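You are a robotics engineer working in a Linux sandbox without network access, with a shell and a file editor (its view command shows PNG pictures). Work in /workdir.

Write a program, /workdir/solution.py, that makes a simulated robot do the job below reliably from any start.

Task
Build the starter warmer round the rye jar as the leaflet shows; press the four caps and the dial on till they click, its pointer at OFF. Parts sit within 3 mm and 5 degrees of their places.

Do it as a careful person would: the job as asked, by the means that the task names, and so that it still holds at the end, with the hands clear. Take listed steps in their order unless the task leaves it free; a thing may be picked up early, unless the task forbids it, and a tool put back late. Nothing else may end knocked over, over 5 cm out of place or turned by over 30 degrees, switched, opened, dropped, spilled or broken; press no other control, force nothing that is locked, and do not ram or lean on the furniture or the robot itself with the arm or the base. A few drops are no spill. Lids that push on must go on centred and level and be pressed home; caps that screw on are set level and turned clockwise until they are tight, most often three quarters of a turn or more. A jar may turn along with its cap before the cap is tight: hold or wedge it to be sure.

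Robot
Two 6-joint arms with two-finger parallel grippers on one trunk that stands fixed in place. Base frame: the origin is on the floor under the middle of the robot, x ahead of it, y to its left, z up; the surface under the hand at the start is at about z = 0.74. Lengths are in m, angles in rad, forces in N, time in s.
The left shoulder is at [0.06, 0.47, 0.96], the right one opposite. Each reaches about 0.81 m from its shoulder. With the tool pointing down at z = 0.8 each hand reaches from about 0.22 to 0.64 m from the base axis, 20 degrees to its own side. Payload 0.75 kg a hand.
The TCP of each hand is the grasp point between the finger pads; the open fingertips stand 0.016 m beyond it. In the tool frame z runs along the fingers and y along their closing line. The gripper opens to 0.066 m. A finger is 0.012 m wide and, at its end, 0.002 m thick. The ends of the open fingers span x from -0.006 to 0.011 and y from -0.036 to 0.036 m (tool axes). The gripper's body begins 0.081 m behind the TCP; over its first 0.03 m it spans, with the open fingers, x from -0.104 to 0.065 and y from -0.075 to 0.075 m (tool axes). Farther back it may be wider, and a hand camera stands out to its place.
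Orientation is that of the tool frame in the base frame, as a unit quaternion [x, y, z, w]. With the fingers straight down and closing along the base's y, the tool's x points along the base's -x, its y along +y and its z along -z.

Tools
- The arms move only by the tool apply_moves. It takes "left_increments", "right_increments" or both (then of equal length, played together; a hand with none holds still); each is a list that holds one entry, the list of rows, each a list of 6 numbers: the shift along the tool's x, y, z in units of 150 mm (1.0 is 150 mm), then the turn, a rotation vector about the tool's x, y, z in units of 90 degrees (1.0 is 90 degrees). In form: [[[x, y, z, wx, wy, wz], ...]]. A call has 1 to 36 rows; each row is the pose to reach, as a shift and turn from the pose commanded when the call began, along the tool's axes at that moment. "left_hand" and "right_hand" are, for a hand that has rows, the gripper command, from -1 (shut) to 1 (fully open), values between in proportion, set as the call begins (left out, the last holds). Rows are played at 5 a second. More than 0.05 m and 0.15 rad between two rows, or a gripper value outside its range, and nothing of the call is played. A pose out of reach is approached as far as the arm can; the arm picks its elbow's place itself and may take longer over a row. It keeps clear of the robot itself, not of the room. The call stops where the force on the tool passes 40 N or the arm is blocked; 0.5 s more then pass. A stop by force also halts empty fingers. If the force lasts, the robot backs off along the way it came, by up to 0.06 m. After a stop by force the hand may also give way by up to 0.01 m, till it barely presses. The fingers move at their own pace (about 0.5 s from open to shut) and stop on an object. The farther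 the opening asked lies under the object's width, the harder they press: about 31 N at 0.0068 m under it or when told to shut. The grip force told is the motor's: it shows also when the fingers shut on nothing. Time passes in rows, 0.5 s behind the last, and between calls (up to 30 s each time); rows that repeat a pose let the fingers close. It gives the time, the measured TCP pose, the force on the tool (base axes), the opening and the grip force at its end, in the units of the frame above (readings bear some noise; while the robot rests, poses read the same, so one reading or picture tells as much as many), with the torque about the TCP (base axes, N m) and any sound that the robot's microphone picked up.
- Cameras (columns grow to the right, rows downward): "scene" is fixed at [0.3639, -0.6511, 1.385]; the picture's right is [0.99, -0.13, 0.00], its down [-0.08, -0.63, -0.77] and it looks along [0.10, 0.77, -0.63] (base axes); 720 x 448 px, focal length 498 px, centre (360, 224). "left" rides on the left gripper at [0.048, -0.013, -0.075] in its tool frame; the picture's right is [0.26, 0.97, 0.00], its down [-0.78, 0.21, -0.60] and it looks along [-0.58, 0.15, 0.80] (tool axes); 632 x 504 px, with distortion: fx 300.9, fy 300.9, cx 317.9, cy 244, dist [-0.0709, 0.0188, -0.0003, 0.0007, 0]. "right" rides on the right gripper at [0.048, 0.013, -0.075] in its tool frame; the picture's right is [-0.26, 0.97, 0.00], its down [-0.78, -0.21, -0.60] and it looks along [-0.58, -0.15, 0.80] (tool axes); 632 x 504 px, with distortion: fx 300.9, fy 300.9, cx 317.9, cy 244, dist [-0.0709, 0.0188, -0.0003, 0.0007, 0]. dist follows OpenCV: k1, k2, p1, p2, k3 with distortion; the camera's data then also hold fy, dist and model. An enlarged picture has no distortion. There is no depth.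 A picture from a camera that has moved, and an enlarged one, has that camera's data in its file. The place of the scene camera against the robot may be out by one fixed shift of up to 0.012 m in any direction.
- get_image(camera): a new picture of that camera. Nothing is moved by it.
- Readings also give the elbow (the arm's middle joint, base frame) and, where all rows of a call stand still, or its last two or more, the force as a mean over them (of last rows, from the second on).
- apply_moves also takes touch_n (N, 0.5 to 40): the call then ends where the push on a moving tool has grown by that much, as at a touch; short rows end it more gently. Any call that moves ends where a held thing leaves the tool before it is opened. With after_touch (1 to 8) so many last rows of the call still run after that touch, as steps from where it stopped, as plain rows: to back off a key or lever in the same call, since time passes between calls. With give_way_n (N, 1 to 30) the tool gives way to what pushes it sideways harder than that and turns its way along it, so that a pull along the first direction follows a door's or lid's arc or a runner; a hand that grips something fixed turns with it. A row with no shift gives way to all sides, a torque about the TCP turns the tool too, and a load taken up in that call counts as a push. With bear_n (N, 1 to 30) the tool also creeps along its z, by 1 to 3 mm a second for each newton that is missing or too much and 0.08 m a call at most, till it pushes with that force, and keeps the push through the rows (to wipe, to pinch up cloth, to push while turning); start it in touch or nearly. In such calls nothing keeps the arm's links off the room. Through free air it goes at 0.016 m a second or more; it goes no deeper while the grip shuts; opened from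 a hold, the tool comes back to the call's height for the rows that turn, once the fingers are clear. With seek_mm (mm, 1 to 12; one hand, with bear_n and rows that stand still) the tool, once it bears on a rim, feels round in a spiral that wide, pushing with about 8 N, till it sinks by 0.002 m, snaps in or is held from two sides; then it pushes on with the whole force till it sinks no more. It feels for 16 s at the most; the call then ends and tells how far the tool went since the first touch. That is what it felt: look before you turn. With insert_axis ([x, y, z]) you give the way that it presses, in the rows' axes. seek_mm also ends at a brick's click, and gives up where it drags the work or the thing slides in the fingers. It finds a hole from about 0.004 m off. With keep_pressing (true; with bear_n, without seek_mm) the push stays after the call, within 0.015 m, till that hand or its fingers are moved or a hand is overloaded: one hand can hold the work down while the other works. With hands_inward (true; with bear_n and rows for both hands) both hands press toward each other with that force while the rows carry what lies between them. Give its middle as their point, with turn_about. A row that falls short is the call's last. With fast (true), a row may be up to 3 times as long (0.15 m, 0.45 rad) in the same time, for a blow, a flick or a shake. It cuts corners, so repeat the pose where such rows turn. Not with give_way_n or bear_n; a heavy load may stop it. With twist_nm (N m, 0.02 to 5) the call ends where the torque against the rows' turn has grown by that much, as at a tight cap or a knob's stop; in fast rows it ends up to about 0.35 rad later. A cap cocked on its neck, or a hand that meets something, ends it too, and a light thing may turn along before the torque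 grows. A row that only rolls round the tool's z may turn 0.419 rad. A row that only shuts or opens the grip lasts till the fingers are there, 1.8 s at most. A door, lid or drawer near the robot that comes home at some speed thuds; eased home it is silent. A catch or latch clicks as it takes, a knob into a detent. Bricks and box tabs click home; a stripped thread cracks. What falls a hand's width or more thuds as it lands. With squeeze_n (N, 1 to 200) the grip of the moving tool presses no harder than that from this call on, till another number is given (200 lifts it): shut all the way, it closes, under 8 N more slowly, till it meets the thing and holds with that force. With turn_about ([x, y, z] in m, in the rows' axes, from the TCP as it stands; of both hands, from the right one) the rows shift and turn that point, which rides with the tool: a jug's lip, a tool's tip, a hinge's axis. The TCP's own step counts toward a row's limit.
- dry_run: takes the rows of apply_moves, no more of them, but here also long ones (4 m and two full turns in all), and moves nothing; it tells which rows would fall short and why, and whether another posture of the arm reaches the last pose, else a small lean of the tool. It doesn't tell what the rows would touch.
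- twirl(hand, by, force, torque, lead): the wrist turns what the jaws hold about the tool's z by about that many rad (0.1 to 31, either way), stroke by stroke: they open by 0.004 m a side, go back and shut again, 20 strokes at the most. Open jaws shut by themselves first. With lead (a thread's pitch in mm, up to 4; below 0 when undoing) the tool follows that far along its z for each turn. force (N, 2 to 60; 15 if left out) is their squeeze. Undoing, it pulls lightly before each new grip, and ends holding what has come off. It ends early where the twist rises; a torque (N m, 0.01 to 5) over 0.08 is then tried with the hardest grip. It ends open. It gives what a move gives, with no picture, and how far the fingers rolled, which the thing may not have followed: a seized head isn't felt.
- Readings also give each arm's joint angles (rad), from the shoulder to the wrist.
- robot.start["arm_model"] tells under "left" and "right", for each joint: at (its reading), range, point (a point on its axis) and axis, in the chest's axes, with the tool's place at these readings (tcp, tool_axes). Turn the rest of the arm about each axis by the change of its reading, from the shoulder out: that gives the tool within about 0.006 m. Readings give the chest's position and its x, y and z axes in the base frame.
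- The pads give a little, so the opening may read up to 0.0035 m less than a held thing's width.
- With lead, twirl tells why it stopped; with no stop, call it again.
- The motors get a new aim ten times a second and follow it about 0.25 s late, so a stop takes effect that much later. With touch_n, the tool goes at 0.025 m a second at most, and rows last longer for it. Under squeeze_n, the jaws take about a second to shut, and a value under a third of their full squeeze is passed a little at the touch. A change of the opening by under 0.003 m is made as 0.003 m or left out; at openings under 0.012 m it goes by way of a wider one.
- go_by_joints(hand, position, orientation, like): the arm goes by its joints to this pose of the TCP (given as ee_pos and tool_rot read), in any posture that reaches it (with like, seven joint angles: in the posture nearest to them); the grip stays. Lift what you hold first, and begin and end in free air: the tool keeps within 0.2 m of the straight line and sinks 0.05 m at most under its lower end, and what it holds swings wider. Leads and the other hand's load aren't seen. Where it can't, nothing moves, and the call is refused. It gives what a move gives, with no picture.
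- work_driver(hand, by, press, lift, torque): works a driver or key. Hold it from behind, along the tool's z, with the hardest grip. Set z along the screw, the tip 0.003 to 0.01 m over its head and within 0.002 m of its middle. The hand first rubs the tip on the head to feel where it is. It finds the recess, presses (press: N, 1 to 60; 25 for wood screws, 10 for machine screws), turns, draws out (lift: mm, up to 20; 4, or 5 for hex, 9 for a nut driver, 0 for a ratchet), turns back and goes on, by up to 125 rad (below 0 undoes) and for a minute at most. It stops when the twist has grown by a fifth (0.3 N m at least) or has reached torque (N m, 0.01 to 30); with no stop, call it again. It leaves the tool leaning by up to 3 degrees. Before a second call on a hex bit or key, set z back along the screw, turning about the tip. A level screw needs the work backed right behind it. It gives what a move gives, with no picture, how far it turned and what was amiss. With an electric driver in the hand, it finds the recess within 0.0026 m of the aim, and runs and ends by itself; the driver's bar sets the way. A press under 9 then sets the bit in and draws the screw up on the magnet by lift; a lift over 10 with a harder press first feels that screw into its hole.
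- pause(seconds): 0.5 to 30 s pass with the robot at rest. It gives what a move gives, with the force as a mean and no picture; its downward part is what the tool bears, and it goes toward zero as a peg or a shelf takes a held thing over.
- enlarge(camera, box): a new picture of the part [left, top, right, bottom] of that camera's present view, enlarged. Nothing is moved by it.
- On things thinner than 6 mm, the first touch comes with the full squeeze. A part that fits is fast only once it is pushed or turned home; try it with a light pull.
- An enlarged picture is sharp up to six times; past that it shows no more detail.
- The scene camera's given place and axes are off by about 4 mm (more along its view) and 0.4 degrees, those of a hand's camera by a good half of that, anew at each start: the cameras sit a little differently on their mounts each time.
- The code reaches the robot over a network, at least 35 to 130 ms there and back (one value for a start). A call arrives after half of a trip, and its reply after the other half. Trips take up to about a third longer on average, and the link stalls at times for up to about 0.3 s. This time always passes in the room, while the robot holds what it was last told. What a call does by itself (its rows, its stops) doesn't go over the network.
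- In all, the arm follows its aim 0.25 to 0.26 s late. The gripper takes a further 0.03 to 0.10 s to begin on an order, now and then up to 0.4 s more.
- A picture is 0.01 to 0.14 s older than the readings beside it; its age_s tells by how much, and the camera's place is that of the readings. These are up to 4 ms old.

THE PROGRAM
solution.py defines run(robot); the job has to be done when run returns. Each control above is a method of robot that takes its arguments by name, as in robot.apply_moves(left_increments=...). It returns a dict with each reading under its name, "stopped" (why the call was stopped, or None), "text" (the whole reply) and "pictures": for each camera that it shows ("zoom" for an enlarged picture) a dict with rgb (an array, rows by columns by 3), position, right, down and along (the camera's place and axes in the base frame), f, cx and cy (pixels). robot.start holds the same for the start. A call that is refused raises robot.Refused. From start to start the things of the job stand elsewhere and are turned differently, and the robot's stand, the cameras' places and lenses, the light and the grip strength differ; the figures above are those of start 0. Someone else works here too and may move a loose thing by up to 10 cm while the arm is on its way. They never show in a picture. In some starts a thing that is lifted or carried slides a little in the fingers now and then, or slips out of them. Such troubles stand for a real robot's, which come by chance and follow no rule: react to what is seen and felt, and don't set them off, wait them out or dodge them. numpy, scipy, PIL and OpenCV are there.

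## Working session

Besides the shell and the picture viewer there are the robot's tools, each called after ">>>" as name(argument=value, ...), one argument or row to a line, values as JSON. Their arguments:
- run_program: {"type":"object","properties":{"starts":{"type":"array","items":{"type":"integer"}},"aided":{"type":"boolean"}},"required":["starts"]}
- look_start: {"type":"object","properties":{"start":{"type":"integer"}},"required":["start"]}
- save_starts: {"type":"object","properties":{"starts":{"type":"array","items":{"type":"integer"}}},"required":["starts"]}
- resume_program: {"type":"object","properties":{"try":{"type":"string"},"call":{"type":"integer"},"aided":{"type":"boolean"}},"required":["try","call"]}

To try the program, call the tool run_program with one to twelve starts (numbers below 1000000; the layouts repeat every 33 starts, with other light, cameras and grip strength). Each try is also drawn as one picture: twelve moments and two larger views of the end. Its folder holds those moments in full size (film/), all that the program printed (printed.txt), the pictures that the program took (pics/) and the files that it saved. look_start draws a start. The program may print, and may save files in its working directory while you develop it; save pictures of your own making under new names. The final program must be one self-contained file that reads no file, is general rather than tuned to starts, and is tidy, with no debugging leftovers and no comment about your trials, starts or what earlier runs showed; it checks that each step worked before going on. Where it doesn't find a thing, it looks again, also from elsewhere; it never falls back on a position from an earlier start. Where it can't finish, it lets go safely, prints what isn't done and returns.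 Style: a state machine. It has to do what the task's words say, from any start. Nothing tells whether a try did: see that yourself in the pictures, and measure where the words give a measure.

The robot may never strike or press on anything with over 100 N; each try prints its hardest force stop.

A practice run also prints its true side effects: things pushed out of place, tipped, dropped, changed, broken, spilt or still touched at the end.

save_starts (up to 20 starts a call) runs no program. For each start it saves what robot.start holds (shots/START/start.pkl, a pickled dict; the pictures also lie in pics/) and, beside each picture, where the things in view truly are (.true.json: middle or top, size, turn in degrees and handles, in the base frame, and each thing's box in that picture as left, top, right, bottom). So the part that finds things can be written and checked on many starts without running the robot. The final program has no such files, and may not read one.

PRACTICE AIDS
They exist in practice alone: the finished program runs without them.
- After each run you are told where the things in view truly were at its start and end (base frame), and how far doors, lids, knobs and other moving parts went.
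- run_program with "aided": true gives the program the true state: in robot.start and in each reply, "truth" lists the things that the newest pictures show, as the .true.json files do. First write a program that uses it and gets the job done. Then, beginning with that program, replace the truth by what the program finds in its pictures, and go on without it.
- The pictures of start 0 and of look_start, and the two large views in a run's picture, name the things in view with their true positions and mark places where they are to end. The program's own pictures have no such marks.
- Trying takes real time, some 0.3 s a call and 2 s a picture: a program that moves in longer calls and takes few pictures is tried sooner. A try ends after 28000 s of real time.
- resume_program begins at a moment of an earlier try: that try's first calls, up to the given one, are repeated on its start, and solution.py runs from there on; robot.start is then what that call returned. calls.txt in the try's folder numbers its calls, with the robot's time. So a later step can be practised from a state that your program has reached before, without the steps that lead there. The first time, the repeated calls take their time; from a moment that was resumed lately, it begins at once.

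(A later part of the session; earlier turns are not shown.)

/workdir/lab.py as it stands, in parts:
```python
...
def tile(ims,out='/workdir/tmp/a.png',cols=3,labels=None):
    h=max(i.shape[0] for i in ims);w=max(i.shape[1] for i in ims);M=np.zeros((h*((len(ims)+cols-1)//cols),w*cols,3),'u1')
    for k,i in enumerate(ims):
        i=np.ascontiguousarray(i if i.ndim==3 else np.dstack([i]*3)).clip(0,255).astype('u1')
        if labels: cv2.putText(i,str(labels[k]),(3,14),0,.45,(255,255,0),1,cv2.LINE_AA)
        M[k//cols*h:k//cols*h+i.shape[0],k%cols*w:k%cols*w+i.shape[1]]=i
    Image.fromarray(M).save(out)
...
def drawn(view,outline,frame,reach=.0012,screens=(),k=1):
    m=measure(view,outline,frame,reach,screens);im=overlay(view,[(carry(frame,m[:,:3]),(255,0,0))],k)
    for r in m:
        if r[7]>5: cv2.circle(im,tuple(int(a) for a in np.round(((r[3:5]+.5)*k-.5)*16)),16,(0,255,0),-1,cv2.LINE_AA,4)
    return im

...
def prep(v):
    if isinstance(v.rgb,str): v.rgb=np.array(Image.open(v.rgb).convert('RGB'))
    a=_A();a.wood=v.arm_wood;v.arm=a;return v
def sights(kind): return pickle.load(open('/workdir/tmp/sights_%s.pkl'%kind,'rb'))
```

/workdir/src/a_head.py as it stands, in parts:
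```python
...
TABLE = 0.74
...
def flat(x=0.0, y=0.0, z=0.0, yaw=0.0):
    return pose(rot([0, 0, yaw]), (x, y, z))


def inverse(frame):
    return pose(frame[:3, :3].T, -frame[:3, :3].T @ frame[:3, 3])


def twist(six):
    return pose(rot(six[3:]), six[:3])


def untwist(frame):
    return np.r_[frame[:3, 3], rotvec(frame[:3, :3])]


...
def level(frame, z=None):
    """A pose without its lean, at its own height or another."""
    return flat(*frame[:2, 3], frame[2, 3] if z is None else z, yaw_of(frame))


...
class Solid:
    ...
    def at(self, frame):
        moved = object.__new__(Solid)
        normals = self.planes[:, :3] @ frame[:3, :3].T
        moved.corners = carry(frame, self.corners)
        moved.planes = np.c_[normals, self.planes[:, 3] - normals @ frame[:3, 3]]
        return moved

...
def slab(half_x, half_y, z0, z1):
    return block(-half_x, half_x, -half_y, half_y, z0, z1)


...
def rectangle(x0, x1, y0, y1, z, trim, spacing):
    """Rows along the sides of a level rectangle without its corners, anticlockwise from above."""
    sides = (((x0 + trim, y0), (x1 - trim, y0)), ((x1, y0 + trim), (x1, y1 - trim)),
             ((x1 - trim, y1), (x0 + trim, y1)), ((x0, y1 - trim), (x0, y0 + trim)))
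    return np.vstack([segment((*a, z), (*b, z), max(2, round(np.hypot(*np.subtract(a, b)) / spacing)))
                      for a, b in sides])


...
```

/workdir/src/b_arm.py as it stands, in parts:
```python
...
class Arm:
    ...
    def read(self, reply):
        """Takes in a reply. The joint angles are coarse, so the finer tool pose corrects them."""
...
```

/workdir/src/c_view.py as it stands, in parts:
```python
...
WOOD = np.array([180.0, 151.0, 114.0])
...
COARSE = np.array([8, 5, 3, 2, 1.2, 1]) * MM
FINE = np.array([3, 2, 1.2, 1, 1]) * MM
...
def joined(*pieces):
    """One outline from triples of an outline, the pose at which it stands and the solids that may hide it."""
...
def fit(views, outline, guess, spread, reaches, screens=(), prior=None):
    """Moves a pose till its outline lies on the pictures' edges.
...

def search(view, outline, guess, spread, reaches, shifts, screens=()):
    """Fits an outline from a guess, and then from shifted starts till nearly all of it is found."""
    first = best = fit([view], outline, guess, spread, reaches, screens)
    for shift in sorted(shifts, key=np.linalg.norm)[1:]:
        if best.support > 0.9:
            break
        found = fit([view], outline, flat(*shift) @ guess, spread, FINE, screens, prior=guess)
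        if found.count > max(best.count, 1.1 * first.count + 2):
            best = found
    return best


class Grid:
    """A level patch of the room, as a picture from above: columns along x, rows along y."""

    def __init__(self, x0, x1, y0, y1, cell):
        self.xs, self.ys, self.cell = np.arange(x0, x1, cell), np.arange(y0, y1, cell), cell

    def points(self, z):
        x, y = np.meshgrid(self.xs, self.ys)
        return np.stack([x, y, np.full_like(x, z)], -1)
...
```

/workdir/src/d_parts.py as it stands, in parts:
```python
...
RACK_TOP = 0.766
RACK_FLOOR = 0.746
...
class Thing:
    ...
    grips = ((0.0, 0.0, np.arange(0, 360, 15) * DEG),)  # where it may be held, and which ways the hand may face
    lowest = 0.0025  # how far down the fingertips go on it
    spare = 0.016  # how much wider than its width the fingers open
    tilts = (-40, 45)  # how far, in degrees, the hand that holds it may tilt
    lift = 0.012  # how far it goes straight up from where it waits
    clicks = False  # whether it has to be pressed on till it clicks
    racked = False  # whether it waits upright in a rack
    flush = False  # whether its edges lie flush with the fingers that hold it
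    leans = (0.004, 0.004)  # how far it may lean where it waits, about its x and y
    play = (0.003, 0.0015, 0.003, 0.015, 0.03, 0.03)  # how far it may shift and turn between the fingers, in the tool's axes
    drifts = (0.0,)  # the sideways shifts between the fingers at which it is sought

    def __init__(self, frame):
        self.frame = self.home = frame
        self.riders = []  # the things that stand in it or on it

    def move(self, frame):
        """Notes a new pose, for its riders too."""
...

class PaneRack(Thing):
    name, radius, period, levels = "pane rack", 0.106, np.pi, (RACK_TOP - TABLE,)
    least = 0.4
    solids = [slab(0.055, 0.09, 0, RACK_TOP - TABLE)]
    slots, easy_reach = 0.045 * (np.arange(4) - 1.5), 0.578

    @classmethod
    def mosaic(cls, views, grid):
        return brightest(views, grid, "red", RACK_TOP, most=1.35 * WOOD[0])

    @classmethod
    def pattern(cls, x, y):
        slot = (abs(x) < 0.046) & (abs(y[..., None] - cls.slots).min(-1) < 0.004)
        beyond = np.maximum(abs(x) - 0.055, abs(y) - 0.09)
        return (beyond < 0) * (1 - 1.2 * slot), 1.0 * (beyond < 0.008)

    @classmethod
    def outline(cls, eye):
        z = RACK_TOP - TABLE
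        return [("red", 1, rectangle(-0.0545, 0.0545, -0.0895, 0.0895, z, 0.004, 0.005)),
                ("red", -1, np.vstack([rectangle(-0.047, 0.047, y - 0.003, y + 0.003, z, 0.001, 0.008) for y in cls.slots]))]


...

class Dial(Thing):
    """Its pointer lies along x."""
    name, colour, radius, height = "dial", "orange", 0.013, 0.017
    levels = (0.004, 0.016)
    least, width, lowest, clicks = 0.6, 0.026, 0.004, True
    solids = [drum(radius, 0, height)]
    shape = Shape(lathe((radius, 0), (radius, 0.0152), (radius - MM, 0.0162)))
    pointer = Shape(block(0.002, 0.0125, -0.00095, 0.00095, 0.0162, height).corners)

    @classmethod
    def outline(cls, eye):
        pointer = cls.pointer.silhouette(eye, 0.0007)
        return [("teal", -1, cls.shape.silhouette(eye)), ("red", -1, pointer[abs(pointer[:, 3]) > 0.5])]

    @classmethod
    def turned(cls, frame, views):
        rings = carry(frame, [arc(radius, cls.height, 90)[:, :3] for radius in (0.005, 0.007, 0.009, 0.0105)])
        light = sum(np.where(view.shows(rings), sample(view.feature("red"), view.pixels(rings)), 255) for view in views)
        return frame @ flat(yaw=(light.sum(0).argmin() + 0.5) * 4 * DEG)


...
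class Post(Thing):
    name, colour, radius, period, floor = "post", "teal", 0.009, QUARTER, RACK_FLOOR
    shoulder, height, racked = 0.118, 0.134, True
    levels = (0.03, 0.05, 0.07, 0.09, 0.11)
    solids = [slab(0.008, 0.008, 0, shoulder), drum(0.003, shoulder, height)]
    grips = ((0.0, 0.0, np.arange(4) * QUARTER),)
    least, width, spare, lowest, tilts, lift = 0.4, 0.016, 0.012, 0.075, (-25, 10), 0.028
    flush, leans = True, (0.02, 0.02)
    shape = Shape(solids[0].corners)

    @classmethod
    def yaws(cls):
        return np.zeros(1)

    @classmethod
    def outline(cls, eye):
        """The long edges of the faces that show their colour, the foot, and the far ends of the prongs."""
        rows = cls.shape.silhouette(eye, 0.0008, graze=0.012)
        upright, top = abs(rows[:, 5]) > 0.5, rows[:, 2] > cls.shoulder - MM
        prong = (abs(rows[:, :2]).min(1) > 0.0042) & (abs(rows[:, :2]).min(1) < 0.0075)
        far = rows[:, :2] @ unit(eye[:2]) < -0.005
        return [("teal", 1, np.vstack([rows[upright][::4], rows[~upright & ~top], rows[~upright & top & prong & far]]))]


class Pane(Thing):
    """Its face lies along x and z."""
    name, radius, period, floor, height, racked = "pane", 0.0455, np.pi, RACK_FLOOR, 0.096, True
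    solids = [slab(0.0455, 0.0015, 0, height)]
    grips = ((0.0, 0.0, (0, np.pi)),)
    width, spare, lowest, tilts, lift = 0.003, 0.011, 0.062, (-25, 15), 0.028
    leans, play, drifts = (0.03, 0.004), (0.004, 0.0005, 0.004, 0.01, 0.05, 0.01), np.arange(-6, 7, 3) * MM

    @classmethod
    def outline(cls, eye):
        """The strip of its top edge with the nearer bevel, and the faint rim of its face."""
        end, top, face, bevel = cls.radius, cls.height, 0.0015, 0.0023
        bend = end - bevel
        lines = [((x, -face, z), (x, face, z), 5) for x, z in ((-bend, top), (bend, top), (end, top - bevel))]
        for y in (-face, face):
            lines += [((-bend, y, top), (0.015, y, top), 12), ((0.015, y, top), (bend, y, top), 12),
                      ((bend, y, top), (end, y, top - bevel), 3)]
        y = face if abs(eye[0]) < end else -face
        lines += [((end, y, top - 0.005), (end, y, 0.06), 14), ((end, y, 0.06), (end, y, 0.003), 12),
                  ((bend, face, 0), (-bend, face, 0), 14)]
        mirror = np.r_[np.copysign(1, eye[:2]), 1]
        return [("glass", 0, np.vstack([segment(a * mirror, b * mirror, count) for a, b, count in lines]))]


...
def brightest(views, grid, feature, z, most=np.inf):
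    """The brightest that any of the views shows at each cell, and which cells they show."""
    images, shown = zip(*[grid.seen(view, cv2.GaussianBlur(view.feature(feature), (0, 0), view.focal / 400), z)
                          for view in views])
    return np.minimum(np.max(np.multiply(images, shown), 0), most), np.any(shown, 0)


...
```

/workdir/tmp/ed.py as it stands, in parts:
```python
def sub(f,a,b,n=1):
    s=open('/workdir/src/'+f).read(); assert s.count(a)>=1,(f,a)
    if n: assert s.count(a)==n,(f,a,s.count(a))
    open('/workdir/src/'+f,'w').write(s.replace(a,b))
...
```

```bash
cd /workdir && cat dev.py exp/r_job.py lab.py exp/t_s2.py; cat tmp/ed.py
```

```text
# ================================================================ development harness
import sys, pickle as _pk, time as _tm, os as _os, traceback as _tb
class _Lost(Lost):
    def __init__(s,*a): Exception.__init__(s,*a)
class Logged:
    def __init__(s, robot):
        s._r = robot; s.start = robot.start; s.Refused = robot.Refused; s.log = []; s.truth = robot.start.get('truth'); s.offset = 0; s.scene = robot.start.get('pictures', {}).get('scene')
        s.log.append(('start', {}, s._slim(robot.start), 0))
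    def _slim(s, r):
        d = {a: b for a, b in r.items() if a != 'pictures'}
        d['pictures'] = {c: {a: b for a, b in p.items() if a != 'rgb'} for c, p in r.get('pictures', {}).items()}
        return d
    def __getattr__(s, name):
        if name.startswith('_'): raise AttributeError(name)
        def call(**k):
            t = _tm.time()
            try: r = getattr(s._r, name)(**k)
            except s.Refused as e:
                s.log.append((name, k, {'refused': str(e)}, 0)); print('REFUSED', e); raise
            s.log.append((name, k, s._slim(r), _tm.time() - t))
            if r.get('truth'): s.truth = r['truth']
            extra = [l for l in r['text'].split('\n') if not l.startswith(('time_s', 'left_', 'right_', 'chest', 'left joints', 'right joints', 'taken')) and 'of its own' not in l]
            if extra: print('   [%d %.1fs]' % (s.offset + len(s.log) - 1, r.get('time_s', 0)), ' | '.join(extra)[:400])
            return r
        return call
    def note(s, *a):
        if a[0] == 'glide':
            s.trail = getattr(s, '_trail', []); s._trail = s.trail + ['%.1f,%.1f,%.0f/%.0f' % (*a[1], a[2][2])]; return
        if getattr(s, '_trail', None): print('   glide', ' '.join(s._trail)); s._trail = []
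        print('  ', *[np.round(x, 1) if isinstance(x, (np.ndarray, np.floating)) else x for x in a])
    def spy(s, p, half=0.09):
        c = s.scene
        v = View(c); u = v.pixels(np.array(p)); h = half * v.focal / np.linalg.norm(np.array(p) - v.eye)
        s.enlarge(camera='scene', box=[int(x) for x in np.clip([u[0] - h * 1.6, u[1] - h, u[0] + h * 1.6, u[1] + h], 0, [720, 448, 720, 448])])
    def mark(s, state, label):
        n = s.offset + len(s.log) - 1
        class P(_pk.Pickler):
            def persistent_id(_, o):
                if o is s: return ('robot',)
                if isinstance(o, type) and globals().get(o.__name__) is o and o.__module__ == __name__: return ('class', o.__name__)
        P(open('ck_%d.pkl' % n, 'wb')).dump((state, n, s.scene))
        print('@%d %.0fs %s' % (n, max(l[2].get('time_s', 0) for l in s.log[-4:]), label))
    def state(s, job, state):
        n = state.__name__
        if n in ('arrange', 'choose', 'recover'): s.mark((job, n), n)
        if n == 'drag':
            p = job.plan; print(n, p.thing.name, p.arm.name, 'tilt %.0f' % (np.arcsin(-p.hold[2, 0]) / DEG), p.thing.frame[:2, 3].round(3), '->', p.path[-1][:2, 3].round(3), '%.0f' % (wrap(yaw_of(p.path[-1]) - yaw_of(p.thing.frame)) / DEG))
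        if n in ('pick', 'reseat'):
            p = job.plan; print(n, p.part.name, p.arm.name, 'tilt %.0f cost %.1f' % (np.arcsin(-p.hold[2, 0]) / DEG, p.cost), p.part.frame[:2, 3].round(3), '->', p.target[:2, 3].round(3), '%.0f' % (wrap(yaw_of(p.target) - yaw_of(p.part.frame)) / DEG))
        if n == 'recover': s.troubles = getattr(s, '_troubles', []); s._troubles = s.troubles + ['@%d %s' % (s.offset + len(s.log) - 1, job.trouble)]
        if n == 'recover' and len(s._troubles) > LIMIT: raise EOFError
    def restore(s):
        if s.start['time_s'] < 1: return None
        class U(_pk.Unpickler):
            def persistent_load(_, p): return s if p[0] == 'robot' else _Lost if p[1]=='Lost' else globals()[p[1]]
        state, s.offset, s.scene = U(open(open('/workdir/resume.txt').read().strip(), 'rb')).load()
        return state
    def save(s):
        _pk.dump(s.log, open('log.pkl', 'wb'))
def run(robot):
    robot = Logged(robot)
    np.set_printoptions(precision=4, suppress=True, linewidth=200)
    try: dev_run(robot)
    except Exception: print('\n'.join(l for l in _tb.format_exc().split('\n') if '~~' not in l and '^^' not in l)[-900:])
    finally:
        robot.save(); sys.stdout.write('#' * 0)

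LIMIT=4
def dev_run(robot):
    # the long log goes to a file; only setbacks and the end are printed
    import builtins
    out=open('trace.txt','w');real=builtins.print
    def both(*a,**k):
        real(*a,**k,file=out,flush=True)
        t=' '.join(map(str,a))
        if t.startswith(('Setback','Not done','The warmer','While','Traceback','REFUSED')) or 'Error' in t or 'thud' in t: real('@%d'%(robot.offset+len(robot.log)-1),t[-500:] if 'Error' in t else t[:130])
    globals()['print']=both
    job,name=robot.restore() or (Job(robot),'calibrate')
    try: job.run(getattr(job,name))
    except EOFError: pass
"""offline helpers: exec(open('/workdir/lab.py').read())"""
import glob as _g, pickle, sys, json, time
for _f in sorted(_g.glob('/workdir/src/*.py')): exec(compile(open(_f).read(),_f,'exec'))
from PIL import Image, ImageDraw
np.set_printoptions(precision=3,suppress=True,linewidth=200)
def overlay(view,items,k=1,im=None):
    im=cv2.resize(view.rgb,None,fx=k,fy=k,interpolation=cv2.INTER_CUBIC) if im is None else im
    for pts,col in items:
        for u in view.pixels(np.asarray(pts).reshape(-1,3)):
            if np.all(abs(u)<5e3): cv2.circle(im,tuple(int(a) for a in np.round(((u+.5)*k-.5)*16)),16,col,-1,cv2.LINE_AA,4)
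    return im
def wire(solid,n=12):
    h=ConvexHull(solid.corners);P=[]
    for i,s in enumerate(h.simplices):
        for j,nb in enumerate(h.neighbors[i]):
            if nb>i and abs(h.equations[i,:3]@h.equations[nb,:3])<.9999:
                a,b=solid.corners[np.delete(s,j)];P.append(a+np.linspace(0,1,n)[:,None]*(b-a))
    return np.vstack(P)
def tile(ims,out='/workdir/tmp/a.png',cols=3,labels=None):
    h=max(i.shape[0] for i in ims);w=max(i.shape[1] for i in ims);M=np.zeros((h*((len(ims)+cols-1)//cols),w*cols,3),'u1')
    for k,i in enumerate(ims):
        i=np.ascontiguousarray(i if i.ndim==3 else np.dstack([i]*3)).clip(0,255).astype('u1')
        if labels: cv2.putText(i,str(labels[k]),(3,14),0,.45,(255,255,0),1,cv2.LINE_AA)
        M[k//cols*h:k//cols*h+i.shape[0],k%cols*w:k%cols*w+i.shape[1]]=i
    Image.fromarray(M).save(out)
class Replay:
    """plays back a logged run"""
    class Refused(Exception): pass
    def __init__(s,run):
        s.dir=f'/workdir/runs/{run}';s.log=pickle.load(open(s.dir+'/log.pkl','rb'));s.i=0
        files=sorted((f for f in _g.glob(s.dir+'/pics/*.png') if '/000_' not in f),key=lambda f:int(f.split('/')[-1].split('_')[0]))
        s.files={}
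        idx=[i for i,l in enumerate(s.log) if i and l[2].get('pictures')]
        for i,f in zip(idx[::-1],files[::-1]): s.files[i]=f
        s.start=s.reply(0);s.truth=s.start.get('truth')
    def reply(s,i):
        r=dict(s.log[i][2])
        if 'refused' in r: raise s.Refused(r['refused'])
        r['pictures']={c:dict(p,rgb=np.array(Image.open(s.files[i] if i else f'{s.dir}/pics/000_{c}.png').convert('RGB'))) for c,p in r['pictures'].items() if i or _g.glob(f'{s.dir}/pics/000_{c}.png')}
        return r
    def __getattr__(s,name):
        if name.startswith('_'): raise AttributeError(name)
        def call(**k):
            s.i+=1
            if s.i>=len(s.log) or s.log[s.i][0]!=name: raise EOFError(f'replay ends at {s.i}: {name}')
            return s.reply(s.i)
        return call
def truth(start):
    seen={}
    for c in('scene','left','right'):
        for t in json.load(open(f'/workdir/shots/{start}/pics/000_{c}.true.json'))['things']: seen[(t['name'],tuple(t['centre']))]=t
    return list(seen.values())
class Shot:
    def __init__(s,n): s.start=pickle.load(open(f'/workdir/shots/{n}/start.pkl','rb'))
def load_cal(run):
    r=Replay(run);c=pickle.load(open(r.dir+'/cal.pkl','rb'));b=Bench(r);b.base=Base(c['base'])
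    if 'errors' not in c:
        b.sightings=[(b.left if s[0]=='left' else b.right,)+s[1:] for s in c['sight']];b.base[2,3]=BASE_TOP
        for a in b.arms:a.correct(np.r_[c['cal'][a.name][0],np.zeros(11)])
        b.calibrate();m=b.calibrate();print(run,np.sqrt((m**2).mean(1)).round(1),carry(b.base,[0,-.0285,0])-[t for t in c['truth'] if t['name']=='warmer base'][0]['centre'])
        c['errors']=[a.errors for a in b.arms];c['base']=b.base;pickle.dump(c,open(r.dir+'/cal.pkl','wb'))
    for a,e in zip(b.arms,c['errors']):a.correct(e)
    return r,b,c
def views_of(r,b):
    """all hand views of a replay with their log index"""
    out=[]
    for i,l in enumerate(r.log):
        if 'left_ee_pos' in l[2]:
            for a in b.arms:a.read(l[2])
        elif l[0] in('get_image','enlarge') and l[1]['camera']!='scene':
            a=b.left if l[1]['camera']=='left' else b.right
            v=View(list(r.reply(i)['pictures'].values())[0],a);v.index=i;v.zoom=l[0]=='enlarge';out.append(v)
    return out
STARTS=(0,1,2,4,5,7,9,13,15,16,18,19)
def rectify(v,F,half,size=440,step=5,gamma=1,label=''):
    res=2*half/size;s=(np.arange(size)-size/2+.5)*res;X,Y=np.meshgrid(s,-s)
    im=sample(v.rgb,v.pixels(carry(F,np.stack([X,Y,0*X],-1))));im=(255*(im/255)**gamma).astype('u1');o=im.copy()
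    for m in range(-int(half*1e3/step)*step,int(half*1e3)+1,step):
        u=int(round(size/2+m*1e-3/res-.5));cv2.line(o,(u,0),(u,size),(255,0,0));cv2.line(o,(0,size-1-u),(size,size-1-u),(255,0,0))
        cv2.putText(im,str(m),(u-6,size-3),0,.35,(0,0,255));cv2.putText(im,str(m),(0,size-u+3),0,.35,(0,0,255))
    im=cv2.addWeighted(im,.7,o,.3,0);cv2.putText(im,label,(30,14),0,.45,(255,255,0),1,cv2.LINE_AA);return im
def upright(v,c):
    d=unit((np.array(c)-v.eye)*[1,1,0]);return pose(np.stack([np.cross(d,UP),UP,-d],1),c)

class _Lost(Lost):
    def __init__(s,*a): Exception.__init__(s,*a)
class Quiet:
    def note(s,*a): print('  ',*[np.round(x,1) if isinstance(x,(np.ndarray,np.floating)) else x for x in a])
def load_ck(path,robot=None):
    class U(pickle.Unpickler):
        def persistent_load(_,p): return (robot or Quiet()) if p[0]=='robot' else _Lost if p[1]=='Lost' else globals()[p[1]]
    return U(open('/workdir/runs/'+path+'.pkl','rb')).load()[0]
def view_at(run,b,i):
    """the view taken at call i of a run, with the bench's calibration"""
    r=Replay(run) if isinstance(run,str) else run
    k=max(j for j in range(i) if 'left_ee_pos' in r.log[j][2])
    for a in b.arms:a.read(r.log[k][2])
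    a=b.left if r.log[i][1]['camera']=='left' else b.right
    return View(list(r.reply(i)['pictures'].values())[0],a)
def shots(run,lo,hi):
    r=Replay(run);return [(i,r.log[i][0][0],r.files[i].split('/')[-1][:3]) for i in range(lo,min(hi,len(r.log))) if i in r.files]
def drawn(view,outline,frame,reach=.0012,screens=(),k=1):
    m=measure(view,outline,frame,reach,screens);im=overlay(view,[(carry(frame,m[:,:3]),(255,0,0))],k)
    for r in m:
        if r[7]>5: cv2.circle(im,tuple(int(a) for a in np.round(((r[3:5]+.5)*k-.5)*16)),16,(0,255,0),-1,cv2.LINE_AA,4)
    return im

class _A: pass
def prep(v):
    if isinstance(v.rgb,str): v.rgb=np.array(Image.open(v.rgb).convert('RGB'))
    a=_A();a.wood=v.arm_wood;v.arm=a;return v
def sights(kind): return pickle.load(open('/workdir/tmp/sights_%s.pkl'%kind,'rb'))
exec(open('/workdir/lab.py').read())
kind=Pane
top=lambda eye:[(n,s,r[r[:,2]>.085]) for n,s,r in kind.outline(eye)]
ims=[];lab=[];t0=time.time()
for d in sights(kind.name):
    R=d['carrier'];y=PaneRack.slots[abs(PaneRack.slots-(inverse(R)@d['frame'])[1,3]).argmin()];msg='';bad=False
    for n,(i,k,v) in enumerate([x for x in d['views'] if x[1]=='e'][:2]):
        if n and i-d['views'][0][0]>20:break
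        prep(v)
        g=search(v,PaneRack.outline,R,[.005,.005,.0015,.004,.004,.05],COARSE[1:],NEARBY)
        e=untwist(inverse(R)@g.frame)*1e3;msg+=' | %5.1f %5.1f %4.0f %.2f %3d'%(*e[:2],e[5],g.support,g.count);R=level(g.frame,R[2,3])
        F=g.frame@flat(0,y,RACK_FLOOR-TABLE)
        f=search(v,top,F,[.001,.004,.0015,.004,.004,.02],FINE,[F[:3,1]*s*MM for s in (0,-3,3,-6,6)],d['screens'])
        e=untwist(inverse(F)@f.frame)*1e3;msg+=' > %5.1f %5.1f %5.1f %4.0f %.2f'%(*e[:3],e[5],f.support)
        if f.support<.75 or g.support<.5: ims.append(drawn(v,joined((top,inverse(g.frame)@f.frame,()),(PaneRack.outline,np.eye(4),())),g.frame,k=.8));lab.append('%s %d'%(d['run'],i));bad=True
    print(d['run'][1:3],d['run'][9:],d['at'],d['line'][0],msg)
print(len(ims),time.time()-t0)
if ims:tile(ims[:9],labels=lab[:9])
def sub(f,a,b,n=1):
    s=open('/workdir/src/'+f).read(); assert s.count(a)>=1,(f,a)
    if n: assert s.count(a)==n,(f,a,s.count(a))
    open('/workdir/src/'+f,'w').write(s.replace(a,b))
def cut(f,start,end,new):
    s=open('/workdir/src/'+f).read(); assert s.count(start)==1,(f,start,s.count(start)); i=s.index(start); j=s.index(end,i+1) if end else len(s)
    open('/workdir/src/'+f,'w').write(s[:i]+new+s[j:])
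```

```bash
cd /workdir && ls -t exp | head -50 | tr '\n' ' '; echo; ls runs | tr '\n' ' '; echo; cat exp/mk_sights.py; cat exp/t_arr.py; df -h /workdir | tail -1
```

```text
t_s2.py t_s1.py mk_sights.py v_sight.py t_arr.py t_blk.py t_sa.py t_fr.py t_pane3.py t_pane2.py t_pane.py mk_panes.py holds.py r_body.py checks.py t_jar2.py t_jar.py t_d7.py t_dial.py r_seek.py t_tq.py r_job.py t_dim.py r_b.py t_lay.py r_a.py t_post.py t_log.py t_set.py t_plan2.py t_plan.py t_stock.py t_fit.py t_find.py t_rack.py t_col.py t_crops.py r_ik.py t_mot.py r_mot.py t_geo.py t_zoom.py r_geo.py t_flex2.py t_flex.py t_mos.py r_cal.py t_fing.py t_base.py fr1.py 
002_start0 003_start0 004_start0 004_start7 005_start0 005_start13 005_start5 005_start9 006_start0 007_start0 007_start13 008_start13 009_start0 009_start1 009_start13 009_start15 009_start16 009_start18 009_start19 009_start2 009_start4 009_start5 009_start7 009_start9 010_start9 011_start0 011_start5 012_start0 013_start0 014_start0 015_start0 016_start0 017_start0 018_start0 019_start0 020_start0 021_start1 022_start0 022_start2 023_start0 024_start0 024_start1 024_start2 024_start4 024_start5 024_start9 025_start0 026_start1 026_start3 026_start5 026_start6 026_start7 026_start9 
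"""collects the two zooms of each grasp: tmp/sights.pkl"""
exec(open('/workdir/lab.py').read())
import os
data=[]
for run in sorted(sum([[f.split('/')[-1] for f in _g.glob('/workdir/runs/'+a+'*')] for a in sys.argv[2:]],[])):
    L=open(f'/workdir/runs/{run}/trace.txt').read().split('\n');r=Replay(run)
    cks=sorted(int(f[3:-4]) for f in os.listdir('/workdir/runs/'+run) if f.startswith('ck_'))
    for k,l in enumerate(L):
        m=re.match(r'(pick|drag) (%s)( rack)? (left|right) tilt (\S+).*?\[(.*?)\]'%sys.argv[1],l)
        if not m:continue
        at=int(re.match(r'@(\d+)',L[k-1])[1]);end=min([c for c in cks if c>at]+[len(r.log)-1])
        job,_=load_ck(f'{run}/ck_{at}');b=job.bench
        S=shots(run,at+1,end+1);V=[(i,kk,view_at(r,b,i)) for i,kk,_ in S]
        if not V:continue
        kind=[t for t in b.things if t.name==m[2]]
        thing=min(kind,key=lambda t:apart(t.frame,V[0][2].tool@flat(z=.05)))
        for i,kk,v in V: v.arm_wood=v.arm.wood;v.arm=None;v.rgb=r.files[i]
        data.append(dict(run=run,at=at,line=l,tilt=float(m[5]),views=V,frame=thing.frame,screens=b.screens(thing),carrier=b.carrier(thing) and b.carrier(thing).frame))
pickle.dump(data,open('/workdir/tmp/sights_%s.pkl'%sys.argv[1].replace(' ','_'),'wb'));print(len(data))
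"""offline planner: python3 exp/t_arr.py [starts or run/ck]"""
exec(open('/workdir/exp/t_lay.py').read().split("if __name__")[0])
items=list(BS.items()) if isinstance(BS,dict) else list(zip(STARTS,BS))
items=[(str(n),b) for n,b in items if len(sys.argv)<2 or str(n) in sys.argv[1:]]
for n,b in items:
    for t in b.things: t.riders=[];t.home=t.frame
    b.all(PostRack)[0].riders=b.all(Post);b.all(PaneRack)[0].riders=b.all(Pane);b.stands=[b.base.frame]
items+=[(a,load_ck(a)[0].bench) for a in sys.argv[1:] if '/' in a]
class Dry(Job):
    def __init__(s,b):
        Bench_=globals()['Bench'];globals()['Bench']=lambda r:b
        Job.__init__(s,s);globals()['Bench']=Bench_;s.out=[];b.calibrate=lambda n:b.stands.append(b.base.frame);s.pic=None
    class Refused(Exception):pass
    def state(s,*a):pass
    def drag(s):
        d=s.plan;s.drags+=1;t=d.thing
        s.out.append('[%s %s t%.0f %.0fmm %.0fdeg]'%(t.name,d.arm.name[0],np.arcsin(-d.hold[2,0])/DEG,apart(d.path[-1],t.frame)*1e3,wrap(yaw_of(d.path[-1])-yaw_of(t.frame))/DEG));t.move(d.path[-1]);return s.arrange
    def pick(s):
        p,b=s.plan,s.bench
        if s.seat and s.pic is None:s.pic=plan_view(b,s.old)
        s.out.append(('%s:%s%.0f' if s.seat else '(%s %s%.0f)')%(type(p.part).__name__[:3],p.arm.name[0],p.cost))
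        b.lifted(p.part);p.part.frame=p.target
        if s.seat: s.seat.part,s.seat.done=p.part,True;b.base.riders.append(p.part)
        else: s.asides=getattr(s,'asides',0)+1
        return s.choose if b.base.riders else s.arrange
    def recover(s):return None
    def finish(s):return None
ims=[];lab=[]
for n,b in items:
    j=Dry(b);j.old=b.base.bodies();t0=time.time();j.run(j.arrange)
    print(n,' '.join(j.out),np.round(reaches(b,b.base.frame[:,3]),3),[round(apart(r.frame,r.home)*1e3) for r in b.all((PostRack,PaneRack))],'%.0fs'%(time.time()-t0),flush=True)
    ims.append(j.pic if j.pic is not None else plan_view(b,j.old));lab.append(n)
tile(ims,cols=3,labels=lab)
/dev/vda        252G  4.0G   78G   5% /
```

```bash
cd /workdir && cat exp/t_stock.py; echo ----; head -30 exp/t_lay.py; python3 - <<'E'
exec(open('/workdir/tmp/ed.py').read())
# search with twists in the guess's frame
cut('c_view.py','def search(view','class Grid:','''def lattice(x=(0,), y=(0,), z=(0,), roll=(0,), pitch=(0,)):
    """Twists for all mixes of some shifts, in millimetres, and leans, in milliradians."""
    return np.array(list(itertools.product(x, y, z, roll, pitch, (0,)))) / 1000


def search(view, outline, guess, spread, reaches, nudges, screens=()):
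    """Fits an outline from a guess, and then from nudged starts till nearly all of it is found."""
    first = best = fit([view], outline, guess, spread, reaches, screens)
    for nudge in sorted(nudges, key=np.linalg.norm)[1:]:
        if best.support > 0.9:
            break
        found = fit([view], outline, guess @ twist(nudge), spread, FINE, screens, prior=guess)
        if found.count > max(best.count, 1.1 * first.count + 2):
            best = found
    return best


''')
cut('d_parts.py','class PaneRack(Thing):','class Dial(Thing):','''class Rack(Thing):
    """A wooden block with a row of slots along its y."""
    period, least = np.pi, 0.4

    @classmethod
    def mosaic(cls, views, grid):
        return brightest(views, grid, "red", RACK_TOP, most=1.35 * WOOD[0])

    @classmethod
    def pattern(cls, x, y):
        slot = (abs(x) < cls.slot[0]) & (abs(y[..., None] - cls.slots).min(-1) < cls.slot[1] + 0.001)
        beyond = np.maximum(abs(x) - cls.half[0], abs(y) - cls.half[1])
        return (beyond < 0) * (1 - 1.2 * slot), 1.0 * (beyond < 0.008)

    @classmethod
    def outline(cls, eye):
        (x, y), (wide, long), z = cls.half, cls.slot, RACK_TOP - TABLE
        return [("red", 1, rectangle(-x, x, -y, y, z, 0.004, 0.005)),
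                ("red", -1, np.vstack([rectangle(-wide, wide, at - long, at + long, z, 0.001, wide / 6) for at in cls.slots]))]


class PaneRack(Rack):
    name, radius, easy_reach = "pane rack", 0.106, 0.578
    half, slot, slots = (0.0545, 0.0895), (0.047, 0.003), 0.045 * (np.arange(4) - 1.5)
    solids = [slab(0.055, 0.09, 0, RACK_TOP - TABLE)]


class PostRack(Rack):
    name, radius, easy_reach = "post rack", 0.103, 0.6
    half, slot, slots = (0.0247, 0.0997), (0.0101, 0.0101), 0.05 * (np.arange(4) - 1.5)
    solids = [slab(0.025, 0.1, 0, RACK_TOP - TABLE)]


''')
sub('d_parts.py','''    leans = (0.004, 0.004)  # how far it may lean where it waits, about its x and y
''','')
sub('d_parts.py','''    flush, leans = True, (0.02, 0.02)
''','''    flush = True
    stance, leans = (0.0007, 0.0007, 0.0007, 0.03, 0.03, 0.03), lattice(roll=np.arange(-90, 91, 30), pitch=np.arange(-90, 91, 30))
''')
sub('d_parts.py','''    leans, play, drifts = (0.03, 0.004), (0.004''','''    stance, leans = (0.001, 0.0005, 0.001, 0.05, 0.004, 0.02), lattice(roll=np.arange(-75, 76, 25))
    play, drifts = (0.004''')
E
cat > exp/t_s3.py <<'E'
exec(open('/workdir/lab.py').read())
kind,RK={'post':(Post,PostRack),'pane':(Pane,PaneRack)}[sys.argv[1]]
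cut=float(sys.argv[2])
top=lambda eye:[(n,s,r[r[:,2]>cut]) for n,s,r in kind.outline(eye)]
NEARBY=lattice((0,-4,4,-8,8),(0,-4,4,-8,8))
ims=[];lab=[];t0=time.time()
for d in sights(kind.name):
    R=d['carrier']
    if R is None: continue
    y=RK.slots[abs(RK.slots-(inverse(R)@d['frame'])[1,3]).argmin()];msg='';bad=False
    for n,(i,k,v) in enumerate([x for x in d['views'] if x[1]=='e'][:2]):
        if n and i-d['views'][0][0]>20:break
        prep(v)
        scr=list(d['screens'])+([s.at(R@flat(0,y,RACK_FLOOR-TABLE)) for s in kind.solids] if kind is Post else [])
        scr=[s for s in scr if s.corners[:,2].max()>.77]
        g=search(v,RK.outline,R,[.005,.005,.0015,.004,.004,.05],COARSE[1:],NEARBY,scr)
        e=untwist(inverse(R)@g.frame)*1e3;msg+=' | %5.1f %5.1f %4.1f %4.0f %.2f %3d'%(*e[:3],e[5],g.support,g.count);R=level(g.frame,R[2,3])
        F=g.frame@flat(0,y,RACK_FLOOR-TABLE)
        f=search(v,top,F,kind.stance,FINE,kind.leans,d['screens'])
        e=untwist(inverse(F)@f.frame)*1e3;msg+=' > %4.1f %4.1f %4.1f %4.0f %4.0f %4.0f %.2f %d'%(*e,f.support,f.count)
        if f.support<.6 or g.support<.5 or g.count<25: ims.append(drawn(v,joined((top,inverse(g.frame)@f.frame,()),(RK.outline,np.eye(4),())),g.frame,k=.8));lab.append('%s %d'%(d['run'],i));bad=True
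    print(d['run'][1:3],d['run'][9:],d['at'],d['line'][0],msg)
print(len(ims),time.time()-t0)
if ims:tile(ims[:9],labels=lab[:9])
E
python3 exp/t_s3.py post -1
```

```text
exec(open('/workdir/lab.py').read())
ims=[]
for n in STARTS:
    r,b,c=load_cal(f'009_start{n}');V=[v for v in views_of(r,b) if c['tags'].get(v.index)=='survey']
    for a in b.arms:b.learn_wood(a,[v for v in V if v.arm is a])
    t0=time.time();m=b.take_stock(V);out=f'{n} {m} %.1fs'%(time.time()-t0)
    for kind,name in((Post,'corner post'),(Pane,'warmer pane'),(Cap,'post cap'),(Lid,'warmer lid')):
        T=[t for t in c['truth'] if t['name']==name];P=b.all(kind)
        E=np.array([min([np.r_[(p.frame[:2,3]-t['centre'][:2])*1e3,wrap(yaw_of(p.frame)-t['yaw']*DEG,kind.period or 1e-9)/DEG] for p in P],key=lambda e:np.hypot(*e[:2])) for t in T])
        out+=f' {kind.name} {E.mean(0).round(0)}'
    print(out)
    g=Grid(.18,.84,-.54,.56,.0018);S=0;W=0
    for v in V:
        im,sh=g.seen(v,v.rgb.astype('f4'),.745);P=g.points(.745);w=sh*(((v.eye[2]-.745)/np.linalg.norm(P-v.eye,axis=2))**40+1e-12);S=S+im*w[...,None];W=W+w
    M=(S/(W[...,None]+1e-20)).astype('u1')
    if b.clutter: M[(b.clutter.gap(g.points(.74).reshape(-1,3))<0).reshape(M.shape[:2]),1]//=2
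    for s in b.bodies(): cv2.polylines(M,[cv2.convexHull(g.cells(s.corners).astype('i4'))],True,(0,0,255))
    d=b.all(Dial)[0];cv2.line(M,*[tuple(int(x) for x in u) for u in g.cells(carry(d.frame,[[.013,0,0],[.03,0,0]]))],(0,0,255))
    ims.append(M.transpose(1,0,2)[::-1,::-1])
tile(ims,cols=3,labels=STARTS)
----
exec(open('/workdir/lab.py').read())
class U(pickle.Unpickler):
    def find_class(s,m,n): return globals()[n] if m=='__main__' else super().find_class(m,n)
BS=U(open('/workdir/tmp/benches.pkl','rb')).load()
def plan_view(b,extra=(),k=420):
    im=np.full((int(.66*k),int(1.1*k),3),255,'u1')
    px=lambda p:np.c_[(.56-np.atleast_2d(p)[:,1])*k,(.84-np.atleast_2d(p)[:,0])*k].astype('i4')
    yy,xx=np.mgrid[:im.shape[0],:im.shape[1]]
    P=np.c_[.84-yy.ravel()/k,.56-xx.ravel()/k,np.full(yy.size,TABLE)]
    im[(b.clutter.gap(P)<0).reshape(yy.shape)]=190
    col=dict(Base=(90,90,255),Leaflet=(220,220,150),PaneRack=(200,150,90),PostRack=(200,150,90),Dial=(255,120,0),Plate=(120,120,120),Jar=(220,180,0),Post=(0,120,120),Pane=(0,0,0),Frame=(255,0,255),Cap=(0,0,0),Lid=(0,170,170))
    for t in b.things:
        for s in t.bodies(): cv2.fillConvexPoly(im,cv2.convexHull(px(s.corners)),col[type(t).__name__])
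    cv2.circle(im,tuple(px(b.base.frame[:3,3])[0]),4,(255,255,255),-1)
    for s in extra: cv2.polylines(im,[cv2.convexHull(px(s.corners))],True,(255,0,0))
    for a,r in((b.left,.53),(b.right,.6)): cv2.circle(im,tuple(px(a.shoulder)[0]),int(r*k),(255,0,0) if a is b.left else (0,160,0))
    return im
if __name__=='__main__' and sys.argv[0].endswith('t_lay.py'):
    items=list(BS.items()) if isinstance(BS,dict) else list(zip(STARTS,BS))
    tile([plan_view(b) for n,b in items],cols=3,labels=[n for n,b in items])
24 0 211 p  |  -0.2   0.3  2.1    1 1.00  46 > -0.3 -0.7 -1.2   -2    1  -28 0.89 66 |  -0.4  -0.2  0.9    2 1.00  33 > -0.1 -0.5 -1.7    7    3   -8 0.88 63
24 0 243 p  |  -0.4   2.9  1.6    3 0.91  77 > -0.3 -0.4 -0.9   -0    3  -25 0.73 54 |  -0.3  -0.4  0.3   14 0.93  52 > -0.1 -0.5 -0.8    1    3  -18 0.93 67
24 0 280 p  |   0.1   2.6  2.0    4 0.99  80 > -0.2 -0.4 -0.6   -5   -1    9 0.68 51 |  -0.5  -0.4 -0.2    1 0.80  41 >  0.1 -0.5 -0.7    0    2   -4 0.88 63
24 0 314 p  |   0.3   2.3 -0.2   11 0.66  62 >  0.1 -0.3 -0.6    3    1   -9 0.97 70 |  -0.9  -0.1 -0.1  -11 0.78  63 >  0.0 -0.3 -0.4    1    3    3 0.93 67
24 2 268 p  |   0.5   1.3  1.4    1 0.98  45 > -0.3 -0.5 -0.8   -1    1  -29 0.86 64 |   0.0  -0.4  0.5   -0 0.97  34 > -0.3 -0.2 -1.2    3    3   -6 0.90 64
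24 2 308 p  |   0.4   1.2  1.4    2 0.90  72 > -0.3 -0.5 -1.1   -3    2  -12 0.85 62 |  -0.2  -0.0  0.6   -4 1.00  42 > -0.2 -0.4 -1.2    1    4   -9 0.92 66
24 2 346 p  |   0.5   1.4  1.3    2 0.81  65 > -0.3 -0.5 -1.1   -3    3  -14 0.86 63 |  -0.4   0.1  0.6   -3 1.00  41 > -0.2 -0.3 -1.3    2    4   -6 0.86 61
24 2 385 p  |   0.6   1.5  0.8    4 0.83  71 > -0.0 -0.6 -1.0   -4    1  -11 0.90 66 |  -0.3  -0.2  0.4   -1 0.96  53 > -0.2 -0.2 -1.0    2    4   -8 0.88 63
24 4 340 p  |   0.4   1.5  1.8   -3 0.98  45 > -0.2 -0.6 -1.0   -4    2  -21 0.91 67 |  -0.0  -0.0  0.9   -2 1.00  42 > -0.4 -0.2 -1.4    2    5   -9 0.94 68
24 4 375 p  |   0.4   2.3  1.8   -1 0.92  79 > -0.2 -0.1  0.3   -8   -1   22 0.84 63 |  -0.5  -0.1  0.4   12 0.97  56 > -0.2 -0.5 -0.9   -0    4  -18 0.90 65
24 4 414 p  |   0.7   2.5  1.2    0 0.78  76 > -0.3 -0.7 -1.2   -8    3  -13 0.84 61 |   0.1  -0.0  0.1    5 0.92  69 > -0.3 -0.4 -0.9   -1    3  -15 0.90 65
24 4 450 p  |   0.8   2.1 -0.4    6 0.69  72 > -0.1 -0.2 -0.6   -0    4  -12 0.97 70 |  -0.3  -0.1 -0.9   -3 0.72  94 > -0.0 -0.2 -0.1    2    4   -6 0.92 66
24 5 58 d  |   0.3   1.0  1.5   -0 1.00  60 > -0.4 -0.4 -0.9   -2    4  -28 0.85 62 |  -0.0   0.1  0.5   -3 1.00  42 > -0.2 -0.4 -1.1   -1    4  -14 0.88 63
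24 5 391 p  |  -1.3   1.4  1.1  -34 0.93  64 > -0.3 -0.7 -1.1    1    2  -21 0.92 67 |  -0.0  -0.3 -0.3    0 0.98  40 > -0.0 -0.2 -0.8   12    4   -5 0.82 49
24 5 428 p  |  -0.7   2.5  1.7  -31 0.82  70 >  0.8  0.5 -0.7   -6    3    4 0.72 53 |  -0.4  -0.1  0.7   -5 1.00  41 >  0.9  0.5 -0.7   -6    2   -1 0.79 58
24 5 459 p  |   0.8   3.4 -0.9  -31 0.68  66 > -0.7 -0.2 -0.2    1    0    6 0.94 68
24 5 467 p  |   0.8   0.3 -0.7    3 0.66  62 > -0.1 -0.3 -0.4   -0    2   -3 0.94 68 |  -0.4   0.0 -0.7   -3 0.83  63 > -0.2 -0.1 -0.1    0    4   -1 0.94 68
24 5 507 p  |   0.7   1.1  1.9   -7 0.98  47 > -0.8 -0.8 -1.3    2    2   -7 0.96 72 |  -0.1   0.3  1.0   -1 0.96  53 > -0.8 -0.5 -1.7   14    4  -10 0.96 70
24 9 413 p  |  -0.0   0.6  2.2    2 0.98  44 > -0.1 -0.6 -1.0   -3   -1  -22 0.95 70 |  -0.3  -0.5  0.4    0 1.00  31 >  0.0 -0.3 -0.6    3    3   -3 0.90 64
24 9 448 p  |   0.2   0.7  2.2    5 0.86  71 > -0.1 -0.7 -1.0   -6   -0  -16 0.95 70 |   0.1   0.2  1.4   -3 1.00  43 > -0.4 -0.2 -1.1    2    4   -7 0.89 65
24 9 477 p  |   0.3   0.7  0.3   11 0.65  62 >  0.2 -0.3 -0.4   -0    0   -8 0.93 68 |  -0.5   0.3  0.9  -11 0.90  45 > -0.2 -0.2 -0.9    1    3   -5 0.89 65
24 9 510 p  |   0.5   1.4  0.3    9 0.66  63 >  0.2 -0.4 -0.4   -2    1  -10 0.97 71 |  -0.8   0.2 -0.2  -12 0.80  65 >  0.1 -0.1 -0.2    3    2    2 0.92 66
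26 1 363 p  |  -0.4   0.3  2.0    3 0.98  44 > -0.4 -0.3 -1.3   -0    5  -10 0.95 71 |   0.2  -0.5  0.6    1 1.00  28 > -0.2  0.0 -1.0    3    4   -2 0.96 66
26 1 404 p  |  -0.0   0.7  2.1    6 0.89  79 > -0.1 -0.7 -1.3   -7    1   -3 0.87 65 |  -0.7   0.3  0.7   12 0.92  48 > -0.4 -0.1 -0.7    1    5   -4 0.89 66
26 1 443 p  |   0.1   0.9  0.0   13 0.66  60 > -0.2 -0.0 -0.6    2    4  -10 0.93 67 |  -0.1   0.1  0.6   -1 0.92  60 > -0.5 -0.1 -0.9    1    6    2 0.89 65
26 1 474 p  |   0.1   0.7 -0.1   14 0.73  73 >  0.1 -0.4 -0.7   -1    3   -8 0.99 72 |   0.1   0.3  0.1   -3 0.78  93 > -0.5  0.1 -0.7    1    6   -1 0.89 65
26 3 350 p  |   0.5   0.5  2.2    5 1.00  44 > -0.1 -0.7 -1.4   -4   -1   -9 0.97 72 |  -0.4  -0.1  1.2   -2 1.00  33 > -0.1 -0.5 -1.3    2    2  -12 0.88 64
26 3 395 p  |   0.2   0.9  2.2    6 0.92  78 > -0.3  0.2  0.6   -8   -1   44 0.80 60 |  -0.2  -0.0  1.0   -2 1.00  48 > -0.1 -0.5 -1.1   -1    2   -6 0.93 68
26 3 427 p  |   0.2   2.6  2.6    4 0.72  67 > -0.9  0.0  0.6    3    2   47 0.81 61 |   0.3  -1.6  0.6   10 0.90  60 > -0.0 -0.7 -0.9   -2    1  -14 0.89 64
26 3 459 p  |   0.8   1.8 -0.1   14 0.68  66 > -0.0 -0.2 -0.5    0    2  -10 0.90 65 |  -1.1   0.0 -0.3  -13 0.74  72 > -0.0 -0.1 -0.1    3    3    3 0.92 66
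26 5 58 d  |   0.2   1.0  1.7    3 1.00  61 > -0.1 -0.6 -0.7   -5    0  -34 0.81 60 |   0.0   0.2  0.7   -1 1.00  43 > -0.3 -0.4 -1.3    1    5   -8 0.86 62
26 5 421 p  |  -2.3   0.7  0.5  -37 0.90  62 > -0.3 -0.4 -1.2    6    4  -11 0.93 66 |   0.0  -0.3 -0.4    1 0.89  32 >  0.1 -0.3 -0.5   11    2   -2 0.89 54
26 5 464 p  |  -1.9   1.7  1.5  -35 0.86  70 >  0.7  0.5 -0.9   -7    3   18 0.73 54 |  -0.3   0.2  0.8   -4 1.00  40 >  1.0  0.3 -0.8   -7   -0    8 0.85 62
26 5 500 p  |  -1.2   4.0 -0.6  -28 0.64  63 > -0.1 -0.5 -0.4    0    3   -5 0.94 68 |  -0.3  -0.2 -1.1   -4 0.81  46 > -0.2 -0.3 -0.1    3    4    0 0.92 66
26 5 540 p  |  -1.3   5.0  2.0  -34 0.92  46 > -0.8 -0.7 -1.4    3    3  -12 0.93 70 |   0.2   0.3  0.8   -2 1.00  53 > -0.7 -0.6 -1.6   14    4   -9 0.94 68
26 6 371 p  |   0.9   1.2  2.1    3 0.99  73 > -0.2  0.3  0.8   -9   -5   37 0.73 55 |  -0.3  -0.5  0.7    1 0.95  35 > -0.2 -0.5 -1.1    2    2  -34 0.84 58
26 6 388 p  |   0.7   1.0  1.8    2 1.00  82 > -0.3  0.4  0.6   -8   -4   29 0.79 59 |  -0.1  -0.3  0.7    3 1.00  46 > -0.2 -0.6 -1.0   -4    2  -36 0.72 51
26 6 424 p  |   0.8   3.7  2.3    3 0.69  64 > -0.8 -1.2 -1.1    7    6  -41 0.74 55 |  -0.1  -2.1  0.3    3 0.84  42 > -0.3 -0.5 -1.2   -2    4  -19 0.86 62
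26 6 456 p  |   1.0   2.7  1.9    3 1.00  52 > -0.2  0.2  0.9  -11   -6   50 0.77 58 |  -0.6   0.1  1.3    1 0.99  68 > -0.5 -0.2 -0.8    9    4  -43 0.72 53
26 6 494 p  |   1.0   4.5  1.9    5 0.93  42 > -0.1 -0.1  0.6  -12   -7   28 0.83 62 |  -0.1  -0.1  1.3   -1 0.98  55 > -0.5 -0.2 -2.1   11    6   -7 0.92 67
26 9 519 p  |   0.5   0.5  2.1    3 0.98  43 > -0.3 -0.3 -1.2   -0    3  -11 0.93 70 |   0.1  -0.8 -0.1   -1 0.89  25 >  0.1 -0.1 -0.0    3    3   -1 0.98 59
26 9 557 p  |   0.7   0.9  2.4    6 0.87  77 > -0.1 -0.7 -1.1   -7   -0  -15 0.92 68 |   0.1   0.0  1.4   -3 1.00  46 > -0.2 -0.4 -1.2    0    3   -8 0.90 66
26 9 592 p  |   1.0   0.5  0.8   11 0.65  60 >  0.1 -0.5 -0.5   -4   -0   -9 0.92 67 |  -0.1   0.4  1.5   -8 1.00  44 > -0.2 -0.4 -1.2   -0    4   -7 0.89 65
26 9 631 p  |   1.3   0.9  0.7   12 0.69  68 >  0.3 -0.6 -0.4   -5   -1   -9 0.97 71 |  -1.0   0.0 -0.0  -13 0.81  59 > -0.1  0.1 -0.2    3    5    1 0.94 68
0 59.92476177215576
```

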